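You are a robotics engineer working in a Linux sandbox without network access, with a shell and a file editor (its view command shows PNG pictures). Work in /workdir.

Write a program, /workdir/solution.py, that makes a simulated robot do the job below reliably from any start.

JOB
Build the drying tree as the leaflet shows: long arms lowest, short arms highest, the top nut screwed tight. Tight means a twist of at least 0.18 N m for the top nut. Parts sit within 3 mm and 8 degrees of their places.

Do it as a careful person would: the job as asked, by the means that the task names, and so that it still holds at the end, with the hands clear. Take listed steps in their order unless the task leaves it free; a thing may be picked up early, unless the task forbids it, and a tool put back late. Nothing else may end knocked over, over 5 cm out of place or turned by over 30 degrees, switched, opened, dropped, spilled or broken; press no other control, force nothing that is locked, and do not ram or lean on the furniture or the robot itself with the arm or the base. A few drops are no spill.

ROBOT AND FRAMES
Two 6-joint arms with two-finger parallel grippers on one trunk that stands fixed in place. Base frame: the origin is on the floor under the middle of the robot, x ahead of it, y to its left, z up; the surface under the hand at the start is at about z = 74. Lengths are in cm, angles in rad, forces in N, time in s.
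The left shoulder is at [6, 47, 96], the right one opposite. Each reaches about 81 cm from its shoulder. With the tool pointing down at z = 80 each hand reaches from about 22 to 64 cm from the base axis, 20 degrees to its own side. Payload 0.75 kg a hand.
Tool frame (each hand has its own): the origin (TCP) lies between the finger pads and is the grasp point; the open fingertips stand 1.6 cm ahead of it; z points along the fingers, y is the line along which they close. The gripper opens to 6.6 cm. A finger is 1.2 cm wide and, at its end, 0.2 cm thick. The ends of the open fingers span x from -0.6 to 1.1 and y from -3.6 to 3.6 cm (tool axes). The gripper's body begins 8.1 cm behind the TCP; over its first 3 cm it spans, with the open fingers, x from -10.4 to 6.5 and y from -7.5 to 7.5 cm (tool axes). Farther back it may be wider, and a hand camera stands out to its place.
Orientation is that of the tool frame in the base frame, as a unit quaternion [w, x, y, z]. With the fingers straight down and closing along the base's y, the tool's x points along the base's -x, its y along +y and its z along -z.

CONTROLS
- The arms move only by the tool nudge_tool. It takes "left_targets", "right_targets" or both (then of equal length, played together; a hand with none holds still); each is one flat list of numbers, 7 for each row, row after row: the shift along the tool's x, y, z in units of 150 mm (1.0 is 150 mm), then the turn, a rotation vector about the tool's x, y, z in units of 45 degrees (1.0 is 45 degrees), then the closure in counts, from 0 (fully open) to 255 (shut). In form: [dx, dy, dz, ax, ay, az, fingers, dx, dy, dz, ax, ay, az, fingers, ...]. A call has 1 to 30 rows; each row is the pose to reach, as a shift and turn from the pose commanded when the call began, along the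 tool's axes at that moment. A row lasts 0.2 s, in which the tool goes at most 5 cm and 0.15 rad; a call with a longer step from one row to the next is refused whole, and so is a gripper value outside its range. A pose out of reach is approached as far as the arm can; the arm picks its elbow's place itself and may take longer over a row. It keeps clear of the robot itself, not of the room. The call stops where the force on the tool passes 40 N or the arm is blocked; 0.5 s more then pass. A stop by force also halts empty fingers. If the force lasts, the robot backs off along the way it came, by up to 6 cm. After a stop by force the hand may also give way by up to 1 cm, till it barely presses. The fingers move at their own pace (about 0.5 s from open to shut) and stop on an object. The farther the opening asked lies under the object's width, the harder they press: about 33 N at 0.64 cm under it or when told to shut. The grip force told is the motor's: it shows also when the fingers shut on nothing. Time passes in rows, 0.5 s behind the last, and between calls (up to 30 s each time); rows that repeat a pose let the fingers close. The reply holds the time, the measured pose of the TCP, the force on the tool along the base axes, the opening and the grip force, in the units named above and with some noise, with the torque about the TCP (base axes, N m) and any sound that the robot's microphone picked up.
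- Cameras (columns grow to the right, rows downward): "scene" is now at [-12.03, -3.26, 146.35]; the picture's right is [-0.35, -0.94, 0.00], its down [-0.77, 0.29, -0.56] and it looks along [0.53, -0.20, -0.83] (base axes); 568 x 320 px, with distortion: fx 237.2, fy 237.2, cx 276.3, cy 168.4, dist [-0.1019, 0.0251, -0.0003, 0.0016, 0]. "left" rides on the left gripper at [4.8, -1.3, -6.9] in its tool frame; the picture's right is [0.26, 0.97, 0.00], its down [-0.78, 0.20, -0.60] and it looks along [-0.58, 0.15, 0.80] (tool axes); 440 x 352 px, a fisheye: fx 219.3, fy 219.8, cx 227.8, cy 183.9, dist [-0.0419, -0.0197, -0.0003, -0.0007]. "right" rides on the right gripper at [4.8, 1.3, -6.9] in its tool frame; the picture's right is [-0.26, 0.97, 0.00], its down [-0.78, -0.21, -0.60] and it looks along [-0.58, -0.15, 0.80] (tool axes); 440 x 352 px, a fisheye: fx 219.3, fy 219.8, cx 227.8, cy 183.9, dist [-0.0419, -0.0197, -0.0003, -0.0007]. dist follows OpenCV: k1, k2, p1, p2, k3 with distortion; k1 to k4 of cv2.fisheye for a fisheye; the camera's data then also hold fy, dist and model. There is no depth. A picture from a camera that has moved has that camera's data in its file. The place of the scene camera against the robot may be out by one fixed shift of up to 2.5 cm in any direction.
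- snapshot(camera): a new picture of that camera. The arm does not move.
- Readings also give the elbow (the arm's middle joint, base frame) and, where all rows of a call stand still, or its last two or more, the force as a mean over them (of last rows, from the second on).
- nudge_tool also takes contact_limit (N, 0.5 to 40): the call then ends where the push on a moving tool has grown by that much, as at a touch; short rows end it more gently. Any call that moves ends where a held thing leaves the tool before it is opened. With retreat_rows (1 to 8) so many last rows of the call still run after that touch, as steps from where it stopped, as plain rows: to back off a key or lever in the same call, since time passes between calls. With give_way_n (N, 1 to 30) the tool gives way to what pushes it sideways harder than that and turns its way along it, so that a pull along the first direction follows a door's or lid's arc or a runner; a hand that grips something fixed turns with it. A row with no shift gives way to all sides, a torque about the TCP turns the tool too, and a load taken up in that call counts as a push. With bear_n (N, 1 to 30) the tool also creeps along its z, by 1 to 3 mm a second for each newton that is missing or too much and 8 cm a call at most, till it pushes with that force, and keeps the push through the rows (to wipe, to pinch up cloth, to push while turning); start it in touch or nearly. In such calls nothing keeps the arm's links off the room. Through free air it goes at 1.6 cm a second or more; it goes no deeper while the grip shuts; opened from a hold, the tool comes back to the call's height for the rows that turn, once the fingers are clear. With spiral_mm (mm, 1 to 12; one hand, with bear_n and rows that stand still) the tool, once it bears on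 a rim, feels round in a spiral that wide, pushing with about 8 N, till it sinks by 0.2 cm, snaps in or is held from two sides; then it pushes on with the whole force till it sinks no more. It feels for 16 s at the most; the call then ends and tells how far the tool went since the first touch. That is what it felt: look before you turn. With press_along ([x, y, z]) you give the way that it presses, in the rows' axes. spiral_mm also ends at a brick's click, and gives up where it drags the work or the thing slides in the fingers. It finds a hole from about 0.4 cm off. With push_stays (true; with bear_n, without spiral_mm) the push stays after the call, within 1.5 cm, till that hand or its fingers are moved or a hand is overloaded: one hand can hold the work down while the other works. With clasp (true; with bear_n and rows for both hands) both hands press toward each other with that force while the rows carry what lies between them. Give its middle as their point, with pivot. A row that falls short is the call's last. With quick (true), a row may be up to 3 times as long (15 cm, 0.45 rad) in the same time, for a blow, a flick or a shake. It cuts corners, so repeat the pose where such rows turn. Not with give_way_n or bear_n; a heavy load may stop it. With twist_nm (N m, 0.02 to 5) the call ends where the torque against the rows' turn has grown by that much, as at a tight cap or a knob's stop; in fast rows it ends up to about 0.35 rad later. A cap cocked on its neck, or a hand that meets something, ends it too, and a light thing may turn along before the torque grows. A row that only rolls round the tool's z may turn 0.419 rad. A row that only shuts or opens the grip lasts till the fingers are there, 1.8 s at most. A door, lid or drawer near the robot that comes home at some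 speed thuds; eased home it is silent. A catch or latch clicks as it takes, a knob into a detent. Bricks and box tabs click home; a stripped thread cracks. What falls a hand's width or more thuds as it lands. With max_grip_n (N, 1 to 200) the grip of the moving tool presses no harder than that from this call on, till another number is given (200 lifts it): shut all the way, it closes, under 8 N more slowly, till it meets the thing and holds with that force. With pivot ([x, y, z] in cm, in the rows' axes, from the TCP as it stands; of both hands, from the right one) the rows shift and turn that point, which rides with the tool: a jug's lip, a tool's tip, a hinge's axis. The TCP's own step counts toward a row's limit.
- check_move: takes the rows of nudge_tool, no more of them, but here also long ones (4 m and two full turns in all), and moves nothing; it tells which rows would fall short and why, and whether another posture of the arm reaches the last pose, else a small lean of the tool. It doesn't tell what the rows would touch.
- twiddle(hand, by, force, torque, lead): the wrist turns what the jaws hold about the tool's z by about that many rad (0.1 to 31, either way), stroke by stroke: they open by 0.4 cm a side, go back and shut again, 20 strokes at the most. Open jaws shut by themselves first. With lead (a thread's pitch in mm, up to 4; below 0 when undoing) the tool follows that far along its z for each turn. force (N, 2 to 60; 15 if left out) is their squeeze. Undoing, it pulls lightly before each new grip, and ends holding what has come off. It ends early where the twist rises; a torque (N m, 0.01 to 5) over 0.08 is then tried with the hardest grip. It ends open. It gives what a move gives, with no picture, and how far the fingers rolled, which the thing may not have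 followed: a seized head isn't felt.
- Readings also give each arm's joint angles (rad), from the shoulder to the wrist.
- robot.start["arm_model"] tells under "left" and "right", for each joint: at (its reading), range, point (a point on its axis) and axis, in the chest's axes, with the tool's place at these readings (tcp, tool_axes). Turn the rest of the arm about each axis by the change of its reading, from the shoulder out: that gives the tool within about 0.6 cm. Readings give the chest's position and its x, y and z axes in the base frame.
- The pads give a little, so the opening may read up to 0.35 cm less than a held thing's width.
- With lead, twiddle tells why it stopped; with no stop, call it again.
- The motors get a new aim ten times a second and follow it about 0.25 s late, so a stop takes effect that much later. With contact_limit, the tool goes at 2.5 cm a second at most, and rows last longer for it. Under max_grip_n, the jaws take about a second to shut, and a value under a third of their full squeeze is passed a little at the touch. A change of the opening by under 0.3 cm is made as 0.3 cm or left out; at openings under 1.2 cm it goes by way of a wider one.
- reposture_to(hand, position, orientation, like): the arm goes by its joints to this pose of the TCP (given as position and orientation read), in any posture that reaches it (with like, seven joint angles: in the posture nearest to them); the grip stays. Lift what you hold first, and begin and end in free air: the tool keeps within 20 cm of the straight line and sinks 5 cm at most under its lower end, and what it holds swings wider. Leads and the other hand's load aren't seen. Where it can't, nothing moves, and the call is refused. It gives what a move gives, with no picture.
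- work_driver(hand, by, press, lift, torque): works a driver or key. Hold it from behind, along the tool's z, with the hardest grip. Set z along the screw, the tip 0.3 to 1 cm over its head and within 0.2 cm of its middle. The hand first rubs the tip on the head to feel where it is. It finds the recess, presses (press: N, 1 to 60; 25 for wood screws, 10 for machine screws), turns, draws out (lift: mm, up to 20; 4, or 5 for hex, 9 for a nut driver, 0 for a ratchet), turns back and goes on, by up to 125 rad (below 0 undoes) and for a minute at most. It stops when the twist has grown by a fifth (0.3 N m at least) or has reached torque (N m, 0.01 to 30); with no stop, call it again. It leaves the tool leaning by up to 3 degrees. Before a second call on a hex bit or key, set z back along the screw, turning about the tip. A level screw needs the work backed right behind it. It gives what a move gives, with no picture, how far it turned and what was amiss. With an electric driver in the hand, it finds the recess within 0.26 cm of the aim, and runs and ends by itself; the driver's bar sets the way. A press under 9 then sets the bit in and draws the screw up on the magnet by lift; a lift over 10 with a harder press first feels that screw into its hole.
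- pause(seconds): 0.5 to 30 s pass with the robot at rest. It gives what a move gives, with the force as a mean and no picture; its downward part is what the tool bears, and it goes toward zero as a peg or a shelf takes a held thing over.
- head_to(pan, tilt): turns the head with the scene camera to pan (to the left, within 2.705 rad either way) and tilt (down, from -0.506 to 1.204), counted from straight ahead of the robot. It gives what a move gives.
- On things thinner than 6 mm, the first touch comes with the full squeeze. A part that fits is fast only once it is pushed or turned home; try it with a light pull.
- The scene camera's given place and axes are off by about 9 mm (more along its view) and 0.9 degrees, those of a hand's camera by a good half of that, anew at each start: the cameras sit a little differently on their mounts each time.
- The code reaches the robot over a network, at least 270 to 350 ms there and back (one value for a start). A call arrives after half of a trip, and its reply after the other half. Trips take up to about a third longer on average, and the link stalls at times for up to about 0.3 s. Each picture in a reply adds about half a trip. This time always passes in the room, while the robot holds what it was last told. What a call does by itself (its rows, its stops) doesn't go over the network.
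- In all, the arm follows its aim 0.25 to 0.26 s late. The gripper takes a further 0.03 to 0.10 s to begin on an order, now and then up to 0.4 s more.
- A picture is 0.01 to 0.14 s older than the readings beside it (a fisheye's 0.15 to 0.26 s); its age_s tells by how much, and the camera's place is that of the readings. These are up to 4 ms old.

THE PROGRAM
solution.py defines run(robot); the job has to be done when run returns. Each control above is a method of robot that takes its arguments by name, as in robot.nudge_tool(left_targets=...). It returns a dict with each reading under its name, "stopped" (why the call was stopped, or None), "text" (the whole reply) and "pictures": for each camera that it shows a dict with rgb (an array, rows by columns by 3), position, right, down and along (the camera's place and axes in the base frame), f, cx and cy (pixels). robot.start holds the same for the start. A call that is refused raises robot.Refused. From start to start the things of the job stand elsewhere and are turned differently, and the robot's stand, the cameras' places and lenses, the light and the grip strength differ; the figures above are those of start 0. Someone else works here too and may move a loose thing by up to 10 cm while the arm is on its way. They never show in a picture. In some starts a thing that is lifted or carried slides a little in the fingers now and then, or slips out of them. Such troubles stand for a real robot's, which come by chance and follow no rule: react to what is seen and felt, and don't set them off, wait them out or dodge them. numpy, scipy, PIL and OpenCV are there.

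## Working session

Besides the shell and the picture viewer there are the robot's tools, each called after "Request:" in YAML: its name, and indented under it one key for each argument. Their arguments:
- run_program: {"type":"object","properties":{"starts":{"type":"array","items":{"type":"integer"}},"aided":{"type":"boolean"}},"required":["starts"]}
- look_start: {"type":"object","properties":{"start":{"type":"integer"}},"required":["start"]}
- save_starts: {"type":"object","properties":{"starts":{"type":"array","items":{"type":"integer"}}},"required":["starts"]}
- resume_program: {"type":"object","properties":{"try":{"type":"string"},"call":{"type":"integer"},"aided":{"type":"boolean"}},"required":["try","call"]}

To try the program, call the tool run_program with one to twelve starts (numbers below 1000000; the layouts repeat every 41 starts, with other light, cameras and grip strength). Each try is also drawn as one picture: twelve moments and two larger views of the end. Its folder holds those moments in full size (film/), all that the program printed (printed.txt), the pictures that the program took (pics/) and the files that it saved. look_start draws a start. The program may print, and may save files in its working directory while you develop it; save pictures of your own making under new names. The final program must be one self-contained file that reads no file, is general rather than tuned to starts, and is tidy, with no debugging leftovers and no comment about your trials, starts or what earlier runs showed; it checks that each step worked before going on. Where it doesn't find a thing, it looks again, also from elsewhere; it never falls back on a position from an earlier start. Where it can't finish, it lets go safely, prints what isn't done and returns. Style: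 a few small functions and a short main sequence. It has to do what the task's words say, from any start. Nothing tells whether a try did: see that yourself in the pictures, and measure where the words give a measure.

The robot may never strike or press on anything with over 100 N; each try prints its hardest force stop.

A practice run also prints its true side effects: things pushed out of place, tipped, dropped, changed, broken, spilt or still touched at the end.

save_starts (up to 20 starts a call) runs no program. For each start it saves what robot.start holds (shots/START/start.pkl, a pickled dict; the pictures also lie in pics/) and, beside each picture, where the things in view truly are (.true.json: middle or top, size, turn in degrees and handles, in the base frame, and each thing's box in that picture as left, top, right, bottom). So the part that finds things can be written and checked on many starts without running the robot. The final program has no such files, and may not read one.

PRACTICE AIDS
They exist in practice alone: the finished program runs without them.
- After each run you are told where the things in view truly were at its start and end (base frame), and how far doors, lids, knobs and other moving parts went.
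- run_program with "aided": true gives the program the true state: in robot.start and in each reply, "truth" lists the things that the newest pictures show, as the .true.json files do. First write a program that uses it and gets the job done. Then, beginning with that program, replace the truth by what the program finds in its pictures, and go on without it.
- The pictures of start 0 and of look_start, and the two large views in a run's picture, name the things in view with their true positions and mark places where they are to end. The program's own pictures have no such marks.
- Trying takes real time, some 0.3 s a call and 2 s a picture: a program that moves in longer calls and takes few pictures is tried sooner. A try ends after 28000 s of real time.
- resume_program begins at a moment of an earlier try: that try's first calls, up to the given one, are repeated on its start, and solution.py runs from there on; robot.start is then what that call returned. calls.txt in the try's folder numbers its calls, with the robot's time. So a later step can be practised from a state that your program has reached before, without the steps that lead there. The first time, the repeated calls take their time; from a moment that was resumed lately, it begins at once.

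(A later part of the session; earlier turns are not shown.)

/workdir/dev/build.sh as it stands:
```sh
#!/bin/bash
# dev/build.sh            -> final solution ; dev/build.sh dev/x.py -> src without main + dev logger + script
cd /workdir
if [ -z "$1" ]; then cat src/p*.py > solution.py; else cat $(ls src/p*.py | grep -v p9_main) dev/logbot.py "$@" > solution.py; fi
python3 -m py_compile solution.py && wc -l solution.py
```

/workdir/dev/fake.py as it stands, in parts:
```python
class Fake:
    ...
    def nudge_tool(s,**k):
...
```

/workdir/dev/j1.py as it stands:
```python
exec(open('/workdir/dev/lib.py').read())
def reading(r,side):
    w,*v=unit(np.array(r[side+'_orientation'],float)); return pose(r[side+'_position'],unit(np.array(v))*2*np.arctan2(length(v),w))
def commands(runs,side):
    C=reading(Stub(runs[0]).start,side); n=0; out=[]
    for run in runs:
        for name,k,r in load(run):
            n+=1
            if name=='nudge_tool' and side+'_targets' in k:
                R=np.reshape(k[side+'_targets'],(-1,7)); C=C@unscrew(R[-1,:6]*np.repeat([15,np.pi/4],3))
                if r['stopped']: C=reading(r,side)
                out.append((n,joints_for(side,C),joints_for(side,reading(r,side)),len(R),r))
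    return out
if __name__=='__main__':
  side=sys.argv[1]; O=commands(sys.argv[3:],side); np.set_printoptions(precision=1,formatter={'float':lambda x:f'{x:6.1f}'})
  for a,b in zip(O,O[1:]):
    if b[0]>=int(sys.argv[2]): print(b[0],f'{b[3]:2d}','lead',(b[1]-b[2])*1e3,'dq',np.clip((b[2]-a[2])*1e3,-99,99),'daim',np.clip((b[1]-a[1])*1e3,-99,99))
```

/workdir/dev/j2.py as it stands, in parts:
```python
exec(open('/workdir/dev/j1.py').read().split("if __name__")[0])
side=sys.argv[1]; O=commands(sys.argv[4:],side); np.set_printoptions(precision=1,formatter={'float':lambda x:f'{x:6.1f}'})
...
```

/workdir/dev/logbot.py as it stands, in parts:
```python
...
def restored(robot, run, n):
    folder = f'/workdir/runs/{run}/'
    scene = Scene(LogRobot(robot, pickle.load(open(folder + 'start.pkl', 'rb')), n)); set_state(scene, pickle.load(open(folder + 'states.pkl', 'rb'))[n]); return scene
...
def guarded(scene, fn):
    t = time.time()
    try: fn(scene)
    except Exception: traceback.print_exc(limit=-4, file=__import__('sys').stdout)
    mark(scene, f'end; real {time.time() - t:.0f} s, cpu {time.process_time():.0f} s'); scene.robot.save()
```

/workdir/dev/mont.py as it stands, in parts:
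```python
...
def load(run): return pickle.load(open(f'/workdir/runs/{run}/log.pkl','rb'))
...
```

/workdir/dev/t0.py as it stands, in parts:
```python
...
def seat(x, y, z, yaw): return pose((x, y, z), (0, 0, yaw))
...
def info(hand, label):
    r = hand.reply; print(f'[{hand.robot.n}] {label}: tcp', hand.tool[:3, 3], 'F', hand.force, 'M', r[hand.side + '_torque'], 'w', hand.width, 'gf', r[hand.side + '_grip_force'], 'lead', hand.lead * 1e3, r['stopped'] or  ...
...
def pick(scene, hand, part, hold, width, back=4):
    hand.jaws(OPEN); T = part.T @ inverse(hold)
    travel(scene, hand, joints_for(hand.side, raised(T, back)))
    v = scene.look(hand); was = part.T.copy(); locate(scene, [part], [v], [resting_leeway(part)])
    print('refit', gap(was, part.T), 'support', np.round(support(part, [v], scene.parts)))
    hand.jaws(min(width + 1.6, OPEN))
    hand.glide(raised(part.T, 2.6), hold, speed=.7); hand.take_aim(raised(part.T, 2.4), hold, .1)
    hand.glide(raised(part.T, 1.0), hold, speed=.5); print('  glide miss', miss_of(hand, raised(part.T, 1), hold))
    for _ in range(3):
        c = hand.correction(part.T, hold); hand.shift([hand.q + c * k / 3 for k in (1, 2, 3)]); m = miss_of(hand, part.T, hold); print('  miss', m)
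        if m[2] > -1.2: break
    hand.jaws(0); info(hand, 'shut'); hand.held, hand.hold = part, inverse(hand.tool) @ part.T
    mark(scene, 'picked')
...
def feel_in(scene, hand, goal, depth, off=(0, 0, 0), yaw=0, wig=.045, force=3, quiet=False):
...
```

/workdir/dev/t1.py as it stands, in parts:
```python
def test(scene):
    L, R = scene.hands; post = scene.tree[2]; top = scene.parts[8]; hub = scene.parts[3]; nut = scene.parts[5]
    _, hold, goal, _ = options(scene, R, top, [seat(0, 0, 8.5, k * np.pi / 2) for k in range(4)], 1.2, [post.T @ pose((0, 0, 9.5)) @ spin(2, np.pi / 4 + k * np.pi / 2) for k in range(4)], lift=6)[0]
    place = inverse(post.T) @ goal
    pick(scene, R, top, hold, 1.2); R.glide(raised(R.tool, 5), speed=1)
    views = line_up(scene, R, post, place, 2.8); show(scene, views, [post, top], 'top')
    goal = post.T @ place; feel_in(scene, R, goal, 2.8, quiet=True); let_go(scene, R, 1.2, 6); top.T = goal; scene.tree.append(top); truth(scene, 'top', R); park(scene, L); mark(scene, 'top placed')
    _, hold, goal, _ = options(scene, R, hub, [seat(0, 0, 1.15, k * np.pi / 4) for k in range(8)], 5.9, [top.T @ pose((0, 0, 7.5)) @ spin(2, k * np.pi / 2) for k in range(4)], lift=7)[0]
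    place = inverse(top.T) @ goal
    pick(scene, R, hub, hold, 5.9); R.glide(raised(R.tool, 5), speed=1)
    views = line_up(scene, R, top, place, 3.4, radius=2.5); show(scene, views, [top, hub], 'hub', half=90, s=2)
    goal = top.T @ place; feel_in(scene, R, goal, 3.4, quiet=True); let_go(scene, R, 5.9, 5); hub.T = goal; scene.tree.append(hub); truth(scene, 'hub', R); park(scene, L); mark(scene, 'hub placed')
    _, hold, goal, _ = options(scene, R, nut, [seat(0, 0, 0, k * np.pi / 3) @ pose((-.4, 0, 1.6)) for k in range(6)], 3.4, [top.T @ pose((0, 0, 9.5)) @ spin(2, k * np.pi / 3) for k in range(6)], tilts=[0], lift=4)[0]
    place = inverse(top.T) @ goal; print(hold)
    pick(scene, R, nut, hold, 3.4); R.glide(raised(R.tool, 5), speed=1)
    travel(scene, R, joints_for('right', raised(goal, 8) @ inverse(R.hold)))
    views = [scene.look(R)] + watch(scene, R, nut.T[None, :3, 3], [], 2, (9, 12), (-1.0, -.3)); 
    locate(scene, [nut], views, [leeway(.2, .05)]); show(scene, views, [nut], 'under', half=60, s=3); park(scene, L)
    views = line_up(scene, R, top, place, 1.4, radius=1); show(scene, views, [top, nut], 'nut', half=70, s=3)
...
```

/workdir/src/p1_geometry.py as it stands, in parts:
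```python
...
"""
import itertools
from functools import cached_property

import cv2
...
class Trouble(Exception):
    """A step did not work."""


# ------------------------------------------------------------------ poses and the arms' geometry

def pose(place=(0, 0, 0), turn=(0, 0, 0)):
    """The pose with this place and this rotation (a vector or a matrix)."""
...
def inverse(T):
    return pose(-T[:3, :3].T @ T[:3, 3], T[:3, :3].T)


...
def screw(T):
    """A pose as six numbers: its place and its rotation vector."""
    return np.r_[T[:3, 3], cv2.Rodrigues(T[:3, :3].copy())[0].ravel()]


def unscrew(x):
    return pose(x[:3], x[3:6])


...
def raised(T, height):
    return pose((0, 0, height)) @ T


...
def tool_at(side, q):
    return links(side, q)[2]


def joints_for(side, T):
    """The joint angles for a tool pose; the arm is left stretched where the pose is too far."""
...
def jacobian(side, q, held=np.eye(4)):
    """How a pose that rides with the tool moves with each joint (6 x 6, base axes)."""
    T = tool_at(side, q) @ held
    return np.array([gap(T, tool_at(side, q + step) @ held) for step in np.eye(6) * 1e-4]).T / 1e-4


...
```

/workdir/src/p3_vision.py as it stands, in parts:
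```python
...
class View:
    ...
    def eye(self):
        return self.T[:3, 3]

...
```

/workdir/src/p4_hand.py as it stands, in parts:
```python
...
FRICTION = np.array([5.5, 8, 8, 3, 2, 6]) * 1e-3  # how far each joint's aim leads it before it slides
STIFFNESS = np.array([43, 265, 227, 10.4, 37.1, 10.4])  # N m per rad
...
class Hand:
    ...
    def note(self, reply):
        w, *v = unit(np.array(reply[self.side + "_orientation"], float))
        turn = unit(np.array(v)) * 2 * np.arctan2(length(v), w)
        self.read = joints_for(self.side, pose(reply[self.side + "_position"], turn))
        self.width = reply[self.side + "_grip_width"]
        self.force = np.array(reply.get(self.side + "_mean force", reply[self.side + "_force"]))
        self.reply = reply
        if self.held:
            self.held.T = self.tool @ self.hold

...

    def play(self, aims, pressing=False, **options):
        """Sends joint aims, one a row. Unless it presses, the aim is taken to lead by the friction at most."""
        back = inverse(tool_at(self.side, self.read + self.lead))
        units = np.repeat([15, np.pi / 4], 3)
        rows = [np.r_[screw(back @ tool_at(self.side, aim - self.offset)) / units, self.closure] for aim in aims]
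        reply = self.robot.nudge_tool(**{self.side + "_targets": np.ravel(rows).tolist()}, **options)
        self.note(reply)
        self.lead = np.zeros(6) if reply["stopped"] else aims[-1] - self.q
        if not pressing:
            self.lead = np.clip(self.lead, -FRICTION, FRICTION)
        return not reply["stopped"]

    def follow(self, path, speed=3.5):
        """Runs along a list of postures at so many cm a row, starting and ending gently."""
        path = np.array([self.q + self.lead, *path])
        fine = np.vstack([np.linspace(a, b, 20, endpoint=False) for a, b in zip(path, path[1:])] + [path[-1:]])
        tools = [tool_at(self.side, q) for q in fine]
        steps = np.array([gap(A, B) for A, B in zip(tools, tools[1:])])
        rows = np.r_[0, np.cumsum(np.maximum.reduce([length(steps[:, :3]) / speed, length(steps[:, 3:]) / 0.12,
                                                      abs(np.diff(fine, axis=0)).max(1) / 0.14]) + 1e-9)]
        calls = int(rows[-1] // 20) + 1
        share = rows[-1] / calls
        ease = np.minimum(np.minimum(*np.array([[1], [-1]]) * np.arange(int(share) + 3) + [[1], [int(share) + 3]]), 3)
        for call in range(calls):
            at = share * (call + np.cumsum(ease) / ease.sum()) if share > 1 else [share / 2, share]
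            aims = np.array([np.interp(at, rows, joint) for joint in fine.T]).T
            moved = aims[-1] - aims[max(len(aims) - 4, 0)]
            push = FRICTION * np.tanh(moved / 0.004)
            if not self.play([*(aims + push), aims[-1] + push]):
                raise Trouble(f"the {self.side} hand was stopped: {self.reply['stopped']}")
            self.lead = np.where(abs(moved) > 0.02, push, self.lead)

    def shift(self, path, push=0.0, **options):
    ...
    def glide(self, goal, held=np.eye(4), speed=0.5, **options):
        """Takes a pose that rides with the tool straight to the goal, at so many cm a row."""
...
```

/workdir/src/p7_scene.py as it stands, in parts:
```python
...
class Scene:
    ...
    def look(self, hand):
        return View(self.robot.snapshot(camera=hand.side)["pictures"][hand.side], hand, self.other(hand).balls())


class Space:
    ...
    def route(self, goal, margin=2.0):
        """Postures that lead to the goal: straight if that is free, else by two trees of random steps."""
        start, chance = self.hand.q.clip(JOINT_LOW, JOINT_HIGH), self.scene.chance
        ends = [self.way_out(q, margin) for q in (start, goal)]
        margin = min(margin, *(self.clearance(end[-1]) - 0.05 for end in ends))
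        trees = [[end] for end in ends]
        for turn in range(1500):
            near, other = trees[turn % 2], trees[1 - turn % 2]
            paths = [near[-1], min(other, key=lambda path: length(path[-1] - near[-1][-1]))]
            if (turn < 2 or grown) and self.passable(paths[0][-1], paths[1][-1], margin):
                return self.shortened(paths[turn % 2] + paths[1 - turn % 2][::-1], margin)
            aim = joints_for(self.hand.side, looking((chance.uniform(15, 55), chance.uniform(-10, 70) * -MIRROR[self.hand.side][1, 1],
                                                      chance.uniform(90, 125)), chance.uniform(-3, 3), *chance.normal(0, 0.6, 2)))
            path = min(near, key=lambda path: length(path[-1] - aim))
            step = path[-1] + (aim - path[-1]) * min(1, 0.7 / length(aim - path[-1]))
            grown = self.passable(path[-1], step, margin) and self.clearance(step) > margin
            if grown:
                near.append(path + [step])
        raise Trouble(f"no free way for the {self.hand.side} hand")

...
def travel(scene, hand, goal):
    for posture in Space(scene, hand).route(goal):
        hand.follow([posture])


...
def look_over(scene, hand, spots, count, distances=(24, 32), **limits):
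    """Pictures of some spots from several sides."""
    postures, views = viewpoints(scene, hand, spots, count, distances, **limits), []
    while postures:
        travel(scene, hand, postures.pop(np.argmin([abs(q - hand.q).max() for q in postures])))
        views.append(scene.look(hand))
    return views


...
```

```bash
cd /workdir && python3 - <<'E'
s=open('src/p4_hand.py').read()
old=s[s.index('    def play(self'):s.index('    def follow(self')]
new='''    def play(self, aims, pressing=False, **options):
        """Sends joint aims, one a row. Unless it presses, a joint that has slid is taken to be led by its friction."""
        back, before = inverse(tool_at(self.side, self.read + self.lead)), self.q
        units = np.repeat([15, np.pi / 4], 3)
        rows = [np.r_[screw(back @ tool_at(self.side, aim - self.offset)) / units, self.closure] for aim in aims]
        reply = self.robot.nudge_tool(**{self.side + "_targets": np.ravel(rows).tolist()}, **options)
        self.note(reply)
        self.lead = np.zeros(6) if reply["stopped"] else aims[-1] - self.q
        if not (pressing or reply["stopped"]):
            moved = self.q - before
            self.lead = np.where(abs(moved) > 0.008, FRICTION * np.sign(moved), self.lead.clip(-FRICTION, FRICTION))
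        return not reply["stopped"]

'''
s=s.replace(old,new).replace("            self.lead = np.where(abs(moved) > 0.02, push, self.lead)\n","")
open('src/p4_hand.py','w').write(s)
s=open('src/p7_scene.py').read()
s=s.replace('''        travel(scene, hand, postures.pop(np.argmin([abs(q - hand.q).max() for q in postures])))
        views.append(scene.look(hand))
''','''        with suppress(NoWay):
            travel(scene, hand, postures.pop(np.argmin([abs(q - hand.q).max() for q in postures])))
            views.append(scene.look(hand))
''').replace('raise Trouble(f"no free way','raise NoWay(f"no free way')
open('src/p7_scene.py','w').write(s)
s=open('src/p1_geometry.py').read()
s=s.replace('import itertools\n','import itertools\nfrom contextlib import suppress\n').replace('''    """A step did not work."""
''','''    """A step did not work."""


class NoWay(Trouble):
    """A move was not begun, as things stand in its way."""
''')
open('src/p1_geometry.py','w').write(s)
s=open('dev/t0.py').read()
s=s.replace("info(hand, 'shut');","info(hand, 'shut'); assert abs(hand.width - width + .1) < .3;")
open('dev/t0.py','w').write(s)
s=open('dev/t1.py').read()
s=s.replace('seat(0, 0, 8.5,','seat(0, 0, 8.8,').replace('feel_in(scene, R, goal, 2.8, quiet=True)','assert -.3 < feel_in(scene, R, goal, 2.8) < 2.3').replace("nut, hold, 3.4","nut, hold, 3.3")
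open('dev/t1.py','w').write(s)
E
dev/build.sh dev/t0.py dev/t1.py
```

```text
1108 solution.py
```

Request:
resume_program:
  try: "018_start40"
  call: 268
  aided: true

```text
start 40: the program ran to its end; ended at 609 s after 33 calls; force stops 0; side effects: tree post2 is still touched; picture: runs/022_start40/film.png
truly, at the start (base frame, cm): drying tree foot middle [42.0, -8.5, 76.9], turned 88.0 degrees; drip dish middle [59.8, 20.3, 74.8], turned 175.0 degrees; post middle [60.9, -14.1, 80.1], turned -124.0 degrees; hub middle [63.0, -4.2, 75.0], turned 110.0 degrees; long arm middle [31.4, 12.3, 75.1], turned -101.0 degrees; long arm middle [37.6, -26.1, 76.5], turned -8.0 degrees; long arm middle [43.8, 17.8, 74.6], turned -92.0 degrees; long arm middle [37.1, -29.7, 76.5], turned -8.0 degrees; post middle [53.0, -31.1, 80.1], turned -89.0 degrees; hub middle [58.5, -39.1, 75.0], turned -13.0 degrees; medium arm middle [57.3, 38.7, 74.6], turned -157.0 degrees; medium arm middle [35.1, -33.0, 76.5], turned -8.0 degrees; medium arm middle [35.0, 27.8, 76.5], turned 0.0 degrees; medium arm middle [34.6, -36.6, 76.5], turned -8.0 degrees; threaded top post middle [50.9, -26.6, 79.5], turned -67.0 degrees; hub middle [48.0, -41.1, 75.0], turned -174.0 degrees
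truly, at the end (base frame, cm): drying tree foot middle [29.8, -5.5, 76.9], turned 156.0 degrees; drip dish middle [29.8, -5.4, 76.0], turned 83.0 degrees; post middle [60.9, -14.1, 80.1], turned -124.0 degrees; hub middle [63.0, -4.2, 75.0], turned 110.0 degrees; long arm middle [31.4, 12.3, 75.1], turned -101.0 degrees; long arm middle [37.6, -26.1, 76.5], turned -8.0 degrees; long arm middle [43.8, 17.8, 74.6], turned -92.0 degrees; long arm middle [37.1, -29.7, 76.5], turned -8.0 degrees; post middle [29.8, -5.5, 83.2], turned 66.0 degrees; hub middle [58.5, -39.1, 75.0], turned -13.0 degrees; medium arm middle [57.3, 38.7, 74.6], turned -157.0 degrees; medium arm middle [35.1, -33.0, 76.5], turned -8.0 degrees; medium arm middle [35.0, 27.8, 76.5], turned 0.0 degrees; medium arm middle [34.6, -36.6, 76.5], turned -8.0 degrees; threaded top post middle [30.3, -5.0, 94.8], turned -71.0 degrees; hub middle [29.8, -5.5, 85.5], turned 21.0 degrees
70 options; best (0, 0, np.float64(3.66), np.float64(4.19), np.float64(0.49))
refit [-0.15  0.   -0.16  0.    0.01 -0.  ] support [137. 182.]
  glide miss [ 1.09  0.11  0.8  -0.07 -0.13  0.09]
  miss [-0.66 -0.04  1.03  0.05 -0.05 -0.05]
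[278] shut: tcp [ 51.34 -27.35  83.49] F [-4.81 -1.68  1.34] M [0.03, 0.08, -0.03] w 1.09 gf 32.9 lead [ -1.43   5.2    6.91   0.37 -11.25  -5.53]  []
[278] picked
base moved [-0.05 -0.06 -0.01 -0.   -0.   -0.01] part moved [-0.03 -0.2   0.07 -0.    0.   -0.  ] [array([1., 4.]), array([ 85., 105.]), array([ 93., 107.]), array([ 70., 123.]), array([73., 81.]), array([73., 79.])]
[289] lined up
[295]   landed [-1.96 -2.97 -2.54 -0.59  0.11  0.2 ]: tcp [30.56 -5.65 99.08] F [3.1 6.1 0.5] M [-0.04, 0.09, -0.06] w 1.09 gf 33.2 lead [ 0.4   7.47 -0.48 -1.75  7.06 -6.54]  []
[296]   h 2.98 miss [ -4.28  -4.02 -29.84  -0.38   0.54   0.21]: tcp [30.72 -5.51 99.02] F [-2.7 -5.1 -1.1] M [0.02, 0.06, -0.04] w 1.09 gf 32.7 lead [ 3.6  13.04 -0.31  2.17 -0.28 -5.89]  []
[297]   h 2.83 miss [ -5.04  -5.39 -28.34  -0.32   0.29  -0.01]: tcp [30.84 -5.36 98.86] F [-3.  -3.9  0.3] M [0.1, 0.05, -0.03] w 1.09 gf 32.8 lead [-5.05 16.6   3.22  2.84 -1.17 -6.76]  []
[298]   h 2.82 miss [ -4.94  -5.19 -28.24  -0.32   0.29  -0.01]: tcp [30.83 -5.38 98.85] F [-4.3  -6.29 -0.11] M [0.1, 0.06, -0.02] w 1.09 gf 33.2 lead [-2.4  18.44  2.37  2.78 -4.26 -2.24]  []
[299]   h 2.82 miss [ -5.8   -6.62 -28.24  -0.52   0.45  -0.01]: tcp [30.89 -5.27 98.85] F [-2.7 -2.   4.2] M [-0.08, -0.03, -0.02] w 1.09 gf 33.6 lead [-2.81 21.64 10.35  1.78 -1.49 -2.61]  []
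[300]   h 2.81 miss [ -5.65  -6.53 -28.14  -0.34   0.18   0.22]: tcp [30.92 -5.25 98.84] F [-4.6 -6.   4.4] M [0.0, -0.02, -0.04] w 1.09 gf 32.7 lead [-2.08 28.58  0.9  -1.77 -1.6  -5.8 ]  []
heights [2.98 2.83 2.82 2.82 2.81]
Traceback (most recent call last):
  File "solution.py", line 985, in guarded
    try: fn(scene)
         ~~^^^^^^^
  File "solution.py", line 1095, in test
    goal = post.T @ place; assert -.3 < feel_in(scene, R, goal, 2.8) < 2.3; let_go(scene, R, 1.2, 6); top.T = goal; scene.tree.append(top); truth(scene, 'top', R); park(scene, L); mark(scene, 'top placed')
                                  ^^^^^^^^^^^^^^^^^^^^^^^^^^^^^^^^^^^^^^^^
AssertionError
[301] end; real 63 s, cpu 3 s
```

```bash
cd /workdir && cut -c1-210 runs/022_start40/printed.txt | head -30
```

```text
70 options; best (0, 0, np.float64(3.66), np.float64(4.19), np.float64(0.49))
refit [-0.15  0.   -0.16  0.    0.01 -0.  ] support [137. 182.]
  glide miss [ 1.09  0.11  0.8  -0.07 -0.13  0.09]
  miss [-0.66 -0.04  1.03  0.05 -0.05 -0.05]
[278] shut: tcp [ 51.34 -27.35  83.49] F [-4.81 -1.68  1.34] M [0.03, 0.08, -0.03] w 1.09 gf 32.9 lead [ -1.43   5.2    6.91   0.37 -11.25  -5.53]  []
[278] picked
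base moved [-0.05 -0.06 -0.01 -0.   -0.   -0.01] part moved [-0.03 -0.2   0.07 -0.    0.   -0.  ] [array([1., 4.]), array([ 85., 105.]), array([ 93., 107.]), array([ 70., 123.]), array([73., 81.]), array([73., 
[289] lined up
[295]   landed [-1.96 -2.97 -2.54 -0.59  0.11  0.2 ]: tcp [30.56 -5.65 99.08] F [3.1 6.1 0.5] M [-0.04, 0.09, -0.06] w 1.09 gf 33.2 lead [ 0.4   7.47 -0.48 -1.75  7.06 -6.54]  []
[296]   h 2.98 miss [ -4.28  -4.02 -29.84  -0.38   0.54   0.21]: tcp [30.72 -5.51 99.02] F [-2.7 -5.1 -1.1] M [0.02, 0.06, -0.04] w 1.09 gf 32.7 lead [ 3.6  13.04 -0.31  2.17 -0.28 -5.89]  []
[297]   h 2.83 miss [ -5.04  -5.39 -28.34  -0.32   0.29  -0.01]: tcp [30.84 -5.36 98.86] F [-3.  -3.9  0.3] M [0.1, 0.05, -0.03] w 1.09 gf 32.8 lead [-5.05 16.6   3.22  2.84 -1.17 -6.76]  []
[298]   h 2.82 miss [ -4.94  -5.19 -28.24  -0.32   0.29  -0.01]: tcp [30.83 -5.38 98.85] F [-4.3  -6.29 -0.11] M [0.1, 0.06, -0.02] w 1.09 gf 33.2 lead [-2.4  18.44  2.37  2.78 -4.26 -2.24]  []
[299]   h 2.82 miss [ -5.8   -6.62 -28.24  -0.52   0.45  -0.01]: tcp [30.89 -5.27 98.85] F [-2.7 -2.   4.2] M [-0.08, -0.03, -0.02] w 1.09 gf 33.6 lead [-2.81 21.64 10.35  1.78 -1.49 -2.61]  []
[300]   h 2.81 miss [ -5.65  -6.53 -28.14  -0.34   0.18   0.22]: tcp [30.92 -5.25 98.84] F [-4.6 -6.   4.4] M [0.0, -0.02, -0.04] w 1.09 gf 32.7 lead [-2.08 28.58  0.9  -1.77 -1.6  -5.8 ]  []
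heights [2.98 2.83 2.82 2.82 2.81]
Traceback (most recent call last):
  File "solution.py", line 985, in guarded
    try: fn(scene)
         ~~^^^^^^^
  File "solution.py", line 1095, in test
    goal = post.T @ place; assert -.3 < feel_in(scene, R, goal, 2.8) < 2.3; let_go(scene, R, 1.2, 6); top.T = goal; scene.tree.append(top); truth(scene, 'top', R); park(scene, L); mark(scene, 'top placed')
                                  ^^^^^^^^^^^^^^^^^^^^^^^^^^^^^^^^^^^^^^^^
AssertionError
[301] end; real 63 s, cpu 3 s
```

```bash
cd /workdir && cat > dev/j3.py <<'E'
exec(open('/workdir/dev/j1.py').read().split("if __name__")[0])
side='right'; np.set_printoptions(precision=1,formatter={'float':lambda x:f'{x:6.1f}'})
def torque(r,q):
    J=jacobian(side,q); F=np.array(r.get(side+'_mean force',r[side+'_force'])); M=np.array(r[side+'_torque'])
    return -(J[:3].T@F/100+J[3:].T@M)
L=load(sys.argv[1]); C=None
for i,(n,k,r) in enumerate(L):
    if n!='nudge_tool' or side+'_targets' not in k: continue
    q=joints_for(side,reading(r,side)); R=np.reshape(k[side+'_targets'],(-1,7))
    if i<int(sys.argv[2]): continue
    if i>int(sys.argv[3]): break
    if C is None: C=reading(r,side); q0=q
    else: C=C@unscrew(R[-1,:6]*np.repeat([15,np.pi/4],3))
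    lead=torque(r,q)/STIFFNESS
    print(i,len(R),'cmd',(joints_for(side,C)-q0)[1:5]*1e3,'q',(q-q0)[1:5]*1e3,'implied lead',lead[1:5]*1e3,'aim',(q-q0+lead)[1:5]*1e3)
E
python3 dev/j3.py 016_start40 1 50; echo; python3 dev/j3.py 022_start40 21 33
```

```text
1 8 cmd [   0.0    0.0    0.0    0.0] q [   0.0    0.0    0.0    0.0] implied lead [  -6.6   -4.2   -1.4    3.2] aim [  -6.6   -4.2   -1.4    3.2]
2 3 cmd [   5.0    0.1    0.0   -0.0] q [  -0.0   -1.5    1.8   -2.5] implied lead [  -3.4    1.4   10.2   19.9] aim [  -3.4   -0.2   12.0   17.3]
3 3 cmd [  10.0    0.1    0.0   -0.1] q [  -1.5    1.1    1.8   -3.8] implied lead [  -4.3   -3.6   -1.0   -1.1] aim [  -5.8   -2.4    0.8   -4.8]
4 3 cmd [  14.9    0.2    0.0   -0.1] q [  -0.6   -0.5    1.7   -4.9] implied lead [  -1.8   -0.2   -0.5    3.1] aim [  -2.4   -0.8    1.1   -1.8]
5 3 cmd [  19.9    0.2    0.0   -0.2] q [  -1.3    0.9    1.7   -5.7] implied lead [  -1.7   -2.6   -6.8   -7.3] aim [  -3.0   -1.6   -5.1  -13.0]
6 3 cmd [  24.9    0.3    0.0   -0.2] q [  -0.0   -1.2   -0.4   -4.7] implied lead [  -0.1   -0.6   -3.8   -1.1] aim [  -0.1   -1.8   -4.2   -5.9]
7 3 cmd [  29.9    0.3    0.0   -0.2] q [   1.9    0.3    3.8   -8.4] implied lead [   1.4   -1.6    3.9  -11.8] aim [   3.3   -1.3    7.7  -20.1]
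8 3 cmd [  34.9    0.4    0.1   -0.3] q [   9.2   -0.5    4.8   -1.0] implied lead [  -0.9   -5.1   -1.1  -21.9] aim [   8.3   -5.6    3.6  -22.9]
9 3 cmd [  39.9    0.5    0.1   -0.3] q [  12.7   -2.3    2.6   -4.5] implied lead [   1.0   -2.4   -9.9  -13.4] aim [  13.6   -4.6   -7.3  -17.9]
10 3 cmd [  44.8    0.5    0.1   -0.3] q [  16.1    2.4    2.9   -8.6] implied lead [   1.3   -0.6   -5.4   -6.8] aim [  17.4    1.8   -2.4  -15.4]
11 3 cmd [  39.9    0.5    0.1   -0.3] q [  14.9    4.4    3.1   -7.4] implied lead [  -0.8   -3.1  -12.2  -12.6] aim [  14.0    1.3   -9.1  -20.0]
12 3 cmd [  34.9    0.4    0.1   -0.3] q [  14.8    4.4    3.3   -3.4] implied lead [  -2.9   -5.6   -1.7  -16.4] aim [  11.9   -1.2    1.7  -19.8]
13 3 cmd [  29.9    0.3    0.0   -0.2] q [  15.4    3.2    3.2   -4.7] implied lead [  -2.2   -0.5   -7.6    5.1] aim [  13.2    2.7   -4.4    0.4]
14 3 cmd [  24.9    0.3    0.0   -0.2] q [  14.9    4.0    3.5   -1.0] implied lead [  -4.6   -4.0   -3.4   -2.2] aim [  10.3   -0.0    0.1   -3.2]
15 3 cmd [  19.9    0.2    0.0   -0.2] q [  13.8    5.4   -0.9   -5.0] implied lead [  -3.9    1.4   -6.7   19.9] aim [   9.8    6.7   -7.6   14.9]
16 3 cmd [  14.9    0.2    0.0   -0.1] q [  12.1    4.5    2.9   -6.6] implied lead [  -4.0    0.8   -9.6   16.4] aim [   8.0    5.3   -6.7    9.8]
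17 3 cmd [  10.0    0.1    0.0   -0.1] q [   7.7    1.7    2.4   -5.5] implied lead [  -5.0   -1.3   -0.8    9.8] aim [   2.7    0.4    1.6    4.3]
18 3 cmd [   5.0    0.1    0.0   -0.0] q [   5.9    4.2    0.4   -6.1] implied lead [  -5.7   -1.6   -1.2   12.6] aim [   0.1    2.6   -0.8    6.5]
19 3 cmd [  -0.0    0.0   -0.0    0.0] q [  -2.2    2.3   -0.3   -6.1] implied lead [  -4.0    0.5   -2.9   15.8] aim [  -6.2    2.8   -3.2    9.8]
20 3 cmd [  -5.0   -0.1   -0.0    0.0] q [  -9.7    3.1    2.9  -11.6] implied lead [  -2.6    4.4    4.8   28.5] aim [ -12.3    7.5    7.7   16.9]
21 3 cmd [ -10.0   -0.1   -0.0    0.1] q [  -8.2    1.1    3.5   -1.2] implied lead [  -5.6   -3.5    1.1    3.9] aim [ -13.8   -2.4    4.7    2.7]
22 3 cmd [ -14.9   -0.2   -0.0    0.1] q [ -17.5    4.1    4.8   -6.8] implied lead [  -3.5    1.8  -14.0   21.4] aim [ -21.0    5.9   -9.1   14.5]
23 3 cmd [ -10.0   -0.1   -0.0    0.1] q [ -18.2    2.6    2.3  -10.5] implied lead [  -2.1    6.0  -11.3   34.8] aim [ -20.4    8.6   -9.0   24.3]
24 3 cmd [  -5.0   -0.1   -0.0    0.0] q [ -18.1    1.5    4.9   -1.7] implied lead [  -3.4   -3.3   -5.5   -3.5] aim [ -21.6   -1.8   -0.6   -5.2]
25 3 cmd [  -0.0    0.0   -0.0    0.0] q [ -19.1    4.2    2.6   -7.3] implied lead [  -2.5   -1.8    3.4   -1.2] aim [ -21.6    2.4    6.0   -8.4]
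26 3 cmd [   5.0    0.1    0.0   -0.0] q [ -18.3    2.9    2.5   -8.8] implied lead [  -0.3   -0.1   -6.8   -1.0] aim [ -18.6    2.8   -4.3   -9.8]
27 3 cmd [  10.0    0.1    0.0   -0.1] q [ -17.0    0.9    2.6   -6.0] implied lead [  -1.6   -6.4   -1.0  -24.4] aim [ -18.6   -5.5    1.6  -30.4]
28 3 cmd [  14.9    0.2    0.0   -0.1] q [ -11.1    3.1    3.5   -2.1] implied lead [  -1.5   -6.8    1.3  -26.0] aim [ -12.7   -3.7    4.8  -28.1]
29 3 cmd [  19.9    0.2    0.0   -0.2] q [  -9.7    3.2    1.1   -7.6] implied lead [  -0.1   -4.2   -3.8  -20.4] aim [  -9.8   -1.0   -2.7  -28.0]
30 3 cmd [  19.9    0.2    0.0    2.8] q [  -8.4    1.2    1.1   -6.9] implied lead [   1.6    2.1    8.2    3.7] aim [  -6.9    3.3    9.3   -3.2]
31 3 cmd [  19.9    0.2    0.0    5.8] q [  -5.1    2.1    2.1    2.9] implied lead [  -1.2   -6.1    4.7  -23.6] aim [  -6.3   -4.0    6.8  -20.7]
32 3 cmd [  19.9    0.2    0.1    8.8] q [  -5.8    3.3    4.0    0.4] implied lead [   0.5   -0.9    0.3   -7.2] aim [  -5.3    2.3    4.3   -6.8]
33 3 cmd [  19.9    0.2    0.1   11.8] q [  -5.1    4.2    1.9   -1.2] implied lead [   2.4    5.6   -5.0   17.8] aim [  -2.8    9.9   -3.0   16.6]
34 3 cmd [  19.9    0.2    0.1   14.8] q [  -5.1    4.2    1.9   -1.2] implied lead [   2.2    6.0   -9.5   19.8] aim [  -2.9   10.2   -7.6   18.6]
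35 3 cmd [  19.9    0.2    0.1   17.8] q [  -7.1    7.7    4.5    5.2] implied lead [  -0.8   -1.7    1.9   -4.1] aim [  -7.9    6.0    6.4    1.1]
36 3 cmd [  19.9    0.2    0.1   20.8] q [  -6.0    5.8    2.7   10.0] implied lead [  -0.8   -2.2   -5.1   -6.0] aim [  -6.8    3.7   -2.4    4.1]
37 3 cmd [  19.9    0.2    0.1   23.8] q [  -6.0    5.8    2.7   10.0] implied lead [   1.0    1.4   -4.5    3.7] aim [  -5.0    7.2   -1.8   13.7]
38 3 cmd [  19.9    0.2    0.1   26.8] q [  -7.0    6.9    0.7   10.0] implied lead [   0.9    2.6  -11.6    9.1] aim [  -6.0    9.5  -10.9   19.1]
39 3 cmd [  19.9    0.2    0.1   23.8] q [  -6.9    7.1    0.7    9.8] implied lead [   0.9    3.1   -6.9   12.7] aim [  -6.0   10.3   -6.2   22.4]
40 3 cmd [  19.9    0.2    0.1   20.8] q [  -5.8    5.4    0.8   12.4] implied lead [  -0.2   -0.6  -13.4   -0.9] aim [  -6.0    4.9  -12.6   11.5]
41 3 cmd [  19.9    0.2    0.1   17.8] q [  -5.8    5.4    0.8   12.4] implied lead [  -1.5   -4.2    3.3  -16.1] aim [  -7.3    1.2    4.1   -3.7]
42 3 cmd [  19.9    0.2    0.1   14.8] q [  -6.5    6.6    2.7    9.8] implied lead [  -1.0   -3.6  -10.3  -14.7] aim [  -7.5    3.0   -7.5   -4.8]
43 3 cmd [  19.9    0.2    0.1   11.8] q [  -6.5    6.6    2.7    9.8] implied lead [  -2.0   -6.9   -7.9  -26.2] aim [  -8.5   -0.3   -5.2  -16.4]
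44 3 cmd [  19.9    0.2    0.1    8.8] q [  -6.4    6.2    2.1    0.1] implied lead [  -0.1   -0.2   -6.5   -2.2] aim [  -6.5    6.0   -4.3   -2.1]
45 3 cmd [  19.9    0.2    0.0    5.8] q [  -6.4    6.2    2.1    0.1] implied lead [  -0.9   -2.6   -1.4   -8.8] aim [  -7.3    3.7    0.7   -8.7]
46 3 cmd [  19.9    0.2    0.0    2.8] q [  -6.8    6.8    0.1    0.0] implied lead [  -3.1   -8.0   -0.5  -26.5] aim [  -9.9   -1.2   -0.4  -26.5]
47 3 cmd [  19.9    0.2    0.0   -0.2] q [  -5.8    5.1    1.2  -13.5] implied lead [   0.1    1.0   -5.8    2.7] aim [  -5.6    6.1   -4.6  -10.8]
48 3 cmd [  19.9    0.2    0.0   -3.2] q [  -5.8    5.1    1.2  -13.5] implied lead [   1.9    4.7   -5.0   15.7] aim [  -3.9    9.8   -3.8    2.2]
49 3 cmd [  19.9    0.2    0.0   -6.2] q [  -5.8    5.1    1.2  -13.5] implied lead [   0.6    0.7    2.4    1.8] aim [  -5.1    5.9    3.6  -11.7]
50 3 cmd [  19.9    0.2    0.0   -9.2] q [  -5.8    5.1    1.2  -13.5] implied lead [  -2.6   -5.9   -6.0  -20.7] aim [  -8.4   -0.7   -4.8  -34.2]

21 3 cmd [   0.0    0.0    0.0    0.0] q [   0.0    0.0    0.0    0.0] implied lead [  -0.8    9.7   10.7   51.8] aim [  -0.8    9.7   10.7   51.8]
22 3 cmd [   4.0   -4.1    9.9    5.1] q [   0.3    1.1    6.3    5.2] implied lead [  -0.8    3.5   -0.4   23.1] aim [  -0.6    4.6    6.0   28.3]
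23 3 cmd [   6.2   -5.6    3.6   -0.2] q [   0.8   -0.3    2.6   -1.6] implied lead [  -0.5    5.3   -1.2   28.7] aim [   0.3    5.0    1.4   27.1]
24 3 cmd [   7.5   -7.0   10.0    5.1] q [   0.8    0.6    5.7    6.9] implied lead [  -2.9   -1.6   12.6    3.8] aim [  -2.1   -1.0   18.3   10.7]
25 3 cmd [   8.2   -7.3    3.3   -5.4] q [   0.0    1.4    4.4   -2.0] implied lead [  -3.7   -2.0  -12.4    3.7] aim [  -3.7   -0.5   -8.0    1.8]
26 5 cmd [  15.9   -7.4    3.3   -5.3] q [   0.3    1.3    3.2  -11.0] implied lead [  -0.1    6.9  -15.9   34.7] aim [   0.1    8.2  -12.7   23.7]
27 8 cmd [  29.0  -17.4   -1.1  -10.8] q [   7.8   -8.6   -5.1   -9.4] implied lead [  -1.4   -7.1    0.6  -31.5] aim [   6.4  -15.6   -4.5  -40.8]
28 8 cmd [  43.0  -25.7    2.8   -7.0] q [  18.1  -20.1   -1.9   -4.8] implied lead [   1.3   -4.0  -20.0  -24.7] aim [  19.4  -24.1  -21.8  -29.5]
29 4 cmd [  44.0  -24.8    2.7  -11.0] q [  17.2  -18.4   -1.9   -5.7] implied lead [   0.8   -7.2  -18.1  -39.5] aim [  18.0  -25.6  -19.9  -45.2]
30 8 cmd [  48.7  -19.3    1.1  -11.7] q [  18.7  -20.7   -2.5   -9.3] implied lead [   7.8    2.4  -20.9  -17.9] aim [  26.5  -18.3  -23.4  -27.1]
31 8 cmd [  61.0  -37.1    0.0   -3.8] q [  23.9  -28.8   -0.0   -1.3] implied lead [   8.9   -1.3  -17.5  -40.0] aim [  32.8  -30.1  -17.5  -41.3]
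32 3 cmd [  32.1  -37.3    1.8   -2.5] q [  23.6  -28.7   -0.6    0.7] implied lead [  -4.5   -7.3   10.1  -19.9] aim [  19.2  -35.9    9.5  -19.1]
```

```bash
cd /workdir && cat > dev/t1.py <<'E'
def test(scene):
    L, R = scene.hands
    R.glide(raised(R.tool, 4), speed=1); R.play([R.q + R.lead] * 8, pressing=True)
    np.set_printoptions(formatter={'float': lambda x: f'{x:5.1f}'})
    for j, step, w in ((1, .005, .03), (4, .003, .03), (3, .003, .03), (2, .005, .03), (4, .003, .012)):
        q0, a, out = R.q.copy(), 0, []
        for s in [1] * 8 + [-1] * 9:
            a += s * step; aim = R.q + R.lead + np.eye(6)[j] * s * step; e = np.eye(6)[5] * w
            R.play([aim + e, aim - e, aim, aim], pressing=True); out.append(np.r_[a, R.q - q0] * 1e3)
        print('joint', j, 'wiggle', w); print(np.array(out).T[[0, 2, 3, 4, 5, 6]])
def run(robot): guarded(restored(robot, '015_start40', 185), test)
E
dev/build.sh dev/t0.py dev/t1.py
```

```text
1099 solution.py
```

Request:
resume_program:
  try: "015_start40"
  call: 185
  aided: true

```text
start 40: the program ran to its end; ended at 511 s after 87 calls; force stops 0; side effects: tree post1 is still touched; picture: runs/023_start40/film.png
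truly, at the start (base frame, cm): drying tree foot middle [42.0, -8.5, 76.9], turned 88.0 degrees; drip dish middle [59.8, 20.3, 74.8], turned 175.0 degrees; post middle [60.9, -14.1, 80.1], turned -124.0 degrees; hub middle [63.0, -4.2, 75.0], turned 110.0 degrees; long arm middle [31.4, 12.3, 75.1], turned -101.0 degrees; long arm middle [37.6, -26.1, 76.5], turned -8.0 degrees; long arm middle [43.8, 17.8, 74.6], turned -92.0 degrees; long arm middle [37.1, -29.7, 76.5], turned -8.0 degrees; post middle [53.0, -31.1, 80.1], turned -89.0 degrees; hub middle [58.5, -39.1, 75.0], turned -13.0 degrees; medium arm middle [57.3, 38.7, 74.6], turned -157.0 degrees; medium arm middle [35.1, -33.0, 76.5], turned -8.0 degrees; medium arm middle [35.0, 27.8, 76.5], turned 0.0 degrees; medium arm middle [34.6, -36.6, 76.5], turned -8.0 degrees; threaded top post middle [50.9, -26.6, 79.5], turned -67.0 degrees; hub middle [48.0, -41.1, 75.0], turned -174.0 degrees
truly, at the end (base frame, cm): drying tree foot middle [29.8, -5.5, 76.9], turned 156.0 degrees; drip dish middle [29.8, -5.5, 76.0], turned 83.0 degrees; post middle [60.9, -14.1, 80.1], turned -124.0 degrees; hub middle [63.0, -4.2, 75.0], turned 110.0 degrees; long arm middle [31.4, 12.3, 75.1], turned -101.0 degrees; long arm middle [37.6, -26.1, 76.5], turned -8.0 degrees; long arm middle [43.8, 17.8, 74.6], turned -92.0 degrees; long arm middle [37.1, -29.7, 76.5], turned -8.0 degrees; post middle [30.3, -5.4, 91.7], turned 64.0 degrees; hub middle [58.5, -39.1, 75.0], turned -13.0 degrees; medium arm middle [57.3, 38.7, 74.6], turned -157.0 degrees; medium arm middle [35.1, -33.0, 76.5], turned -8.0 degrees; medium arm middle [35.0, 27.8, 76.5], turned 0.0 degrees; medium arm middle [34.6, -36.6, 76.5],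 turned -8.0 degrees; threaded top post middle [50.9, -26.6, 79.5], turned -67.0 degrees; hub middle [48.0, -41.1, 75.0], turned -174.0 degrees
.8  -2.5  -3.1  -3.7  -4.2  -3.5  -3.7  -2.8  -3.2  -3.6  -4.9  -3.3  -3.6  -4.1  -3.0  -4.0]
 [  2.3   1.5   0.5   1.6   1.3   2.6   1.2   1.4  -0.3  -0.3  -0.0   1.9  -0.2  -0.3   0.6  -2.7  -0.5]
 [ -2.4  -0.2   0.1  -0.1   0.6  -3.3  -1.1  -1.0  -1.1  -3.3  -1.4  -1.9  -0.0  -0.4  -0.3  -0.2  -0.6]
 [ -4.9  -0.7   4.0  -0.4  14.3  15.8  18.4  20.3  19.3  17.7  13.7   7.1   3.6  -2.1  -2.4   1.8  -5.4]
 [ -1.1   2.4  -2.4  -3.3   4.2   1.8  -1.3   0.9  -4.1   3.0  -3.2   3.3  -2.2   0.0  -3.0  -6.7  -2.7]]
joint 3 wiggle 0.03
[[  3.0   6.0   9.0  12.0  15.0  18.0  21.0  24.0  21.0  18.0  15.0  12.0   9.0   6.0   3.0   0.0  -3.0]
 [ -0.8  -1.0  -0.3  -1.3   0.4  -0.3   1.0   0.0   0.9  -0.1  -0.5   0.6   0.5  -0.9   0.6  -0.6   0.3]
 [  1.4   1.8   0.3   2.0  -0.7   0.3  -2.0  -0.2  -1.7  -0.5   0.4  -1.5  -1.4   1.5  -2.7  -1.6  -2.3]
 [  2.0   3.9   4.0   6.0  14.5  16.5  18.4  22.6  22.7  16.4  13.9   9.9  10.0   5.8   2.2  -0.4  -2.5]
 [ -0.7  -3.1  -0.3  -3.2  -0.5  -1.0  -2.2  -1.3  -0.5  -0.5  -8.9  -3.9  -3.8  -7.0   5.8  -3.8  -7.8]
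 [  2.2   5.6   2.6   4.0  -2.4  -1.6   0.3   2.6  -3.0   4.5  -0.1   5.9   0.4   3.8   5.5  -0.2  -4.3]]
joint 2 wiggle 0.03
[[  5.0  10.0  15.0  20.0  25.0  30.0  35.0  40.0  35.0  30.0  25.0  20.0  15.0  10.0   5.0  -0.0  -5.0]
 [  0.6  -0.6  -1.1   0.2  -1.0   0.5  -0.5  -0.6  -1.2   0.2  -0.3  -0.2  -0.9   0.1  -0.3  -0.2  -1.1]
 [ -1.6   1.4  10.3  13.7  26.9  26.1  29.5  32.9  33.9  31.8  31.1  22.1  17.1   9.5   6.8   2.6   0.9]
 [ -1.9  -1.8  -1.4  -3.0  -2.6  -4.3  -2.1  -1.6  -1.8   0.2  -1.8  -0.0  -2.7  -0.7  -1.0  -1.4   0.3]
 [  8.9   5.3   2.8   6.1  -1.8   3.6   3.1   5.8   3.4   2.1   5.3  10.1   7.8  12.4  11.5  11.5   8.1]
 [ 10.8   4.9   7.2   8.1   7.0   9.7   7.7   4.5   4.5   0.5   6.9   4.1   9.0   3.3   3.2   8.1   7.0]]
joint 4 wiggle 0.012
[[  3.0   6.0   9.0  12.0  15.0  18.0  21.0  24.0  21.0  18.0  15.0  12.0   9.0   6.0   3.0   0.0  -3.0]
 [  0.8   0.7  -0.1   0.0   0.1   0.3   1.0   0.4  -0.6  -0.6  -0.0   0.2  -0.2  -0.5   0.3   0.8   1.0]
 [ -5.8  -5.6  -3.6  -4.9  -5.1  -4.9  -6.1  -5.6  -4.8  -4.7  -5.7  -5.2  -4.5  -4.4  -5.6  -6.4  -7.5]
 [ -0.2   2.1  -0.2   0.1   0.4   0.6   0.9  -0.9  -1.6  -1.7  -1.6  -0.0  -0.0   1.7  -0.2  -4.4  -2.9]
 [  4.8   8.6   3.6   8.8  12.9  16.4  20.9  25.1  15.4  13.4  15.8   6.9   6.6   0.8   5.2   3.8  -3.5]
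 [  4.0   6.5   7.0   3.3   3.5   3.6   3.6   4.5   3.5   3.9   5.4   4.7   4.7   3.5   5.3   4.2   5.3]]
[272] end; real 111 s, cpu 1 s
```

```bash
cd /workdir && head -19 runs/023_start40/printed.txt
```

```text
joint 1 wiggle 0.03
[[  5.0  10.0  15.0  20.0  25.0  30.0  35.0  40.0  35.0  30.0  25.0  20.0  15.0  10.0   5.0  -0.0  -5.0]
 [ -0.7   0.6  -0.5   1.4   0.9   0.2   8.5  14.6  15.0  15.7  13.2  13.4  12.8   3.0   3.3  -4.0 -10.3]
 [  1.1  -0.1   1.7  -1.5   1.9   5.8   6.5   7.2   6.2   5.2   8.5   6.4   6.7   7.2   6.3   4.7   5.2]
 [  0.1   1.9   1.6  -2.2   3.9   1.7   3.0   3.3   3.3   5.4   5.1   3.0   3.1   2.3   0.4   3.7   3.7]
 [ -0.3  -6.4 -11.1  -3.6  -8.8 -15.8  -4.9  -7.7  -7.1  -6.8 -11.7  -9.8  -7.5 -10.1  -7.4  -8.8  -2.9]
 [ -7.3 -12.6 -10.9  -6.4  -8.6 -11.4 -11.8 -11.7 -11.8 -13.1 -12.7  -8.6  -7.2 -11.1 -11.2  -5.3  -9.1]]
joint 4 wiggle 0.03
[[  3.0   6.0   9.0  12.0  15.0  18.0  21.0  24.0  21.0  18.0  15.0  12.0   9.0   6.0   3.0   0.0  -3.0]
 [ -3.3  -2.8  -2.5  -3.1  -3.7  -4.2  -3.5  -3.7  -2.8  -3.2  -3.6  -4.9  -3.3  -3.6  -4.1  -3.0  -4.0]
 [  2.3   1.5   0.5   1.6   1.3   2.6   1.2   1.4  -0.3  -0.3  -0.0   1.9  -0.2  -0.3   0.6  -2.7  -0.5]
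 [ -2.4  -0.2   0.1  -0.1   0.6  -3.3  -1.1  -1.0  -1.1  -3.3  -1.4  -1.9  -0.0  -0.4  -0.3  -0.2  -0.6]
 [ -4.9  -0.7   4.0  -0.4  14.3  15.8  18.4  20.3  19.3  17.7  13.7   7.1   3.6  -2.1  -2.4   1.8  -5.4]
 [ -1.1   2.4  -2.4  -3.3   4.2   1.8  -1.3   0.9  -4.1   3.0  -3.2   3.3  -2.2   0.0  -3.0  -6.7  -2.7]]
joint 3 wiggle 0.03
[[  3.0   6.0   9.0  12.0  15.0  18.0  21.0  24.0  21.0  18.0  15.0  12.0   9.0   6.0   3.0   0.0  -3.0]
 [ -0.8  -1.0  -0.3  -1.3   0.4  -0.3   1.0   0.0   0.9  -0.1  -0.5   0.6   0.5  -0.9   0.6  -0.6   0.3]
 [  1.4   1.8   0.3   2.0  -0.7   0.3  -2.0  -0.2  -1.7  -0.5   0.4  -1.5  -1.4   1.5  -2.7  -1.6  -2.3]
 [  2.0   3.9   4.0   6.0  14.5  16.5  18.4  22.6  22.7  16.4  13.9   9.9  10.0   5.8   2.2  -0.4  -2.5]
```

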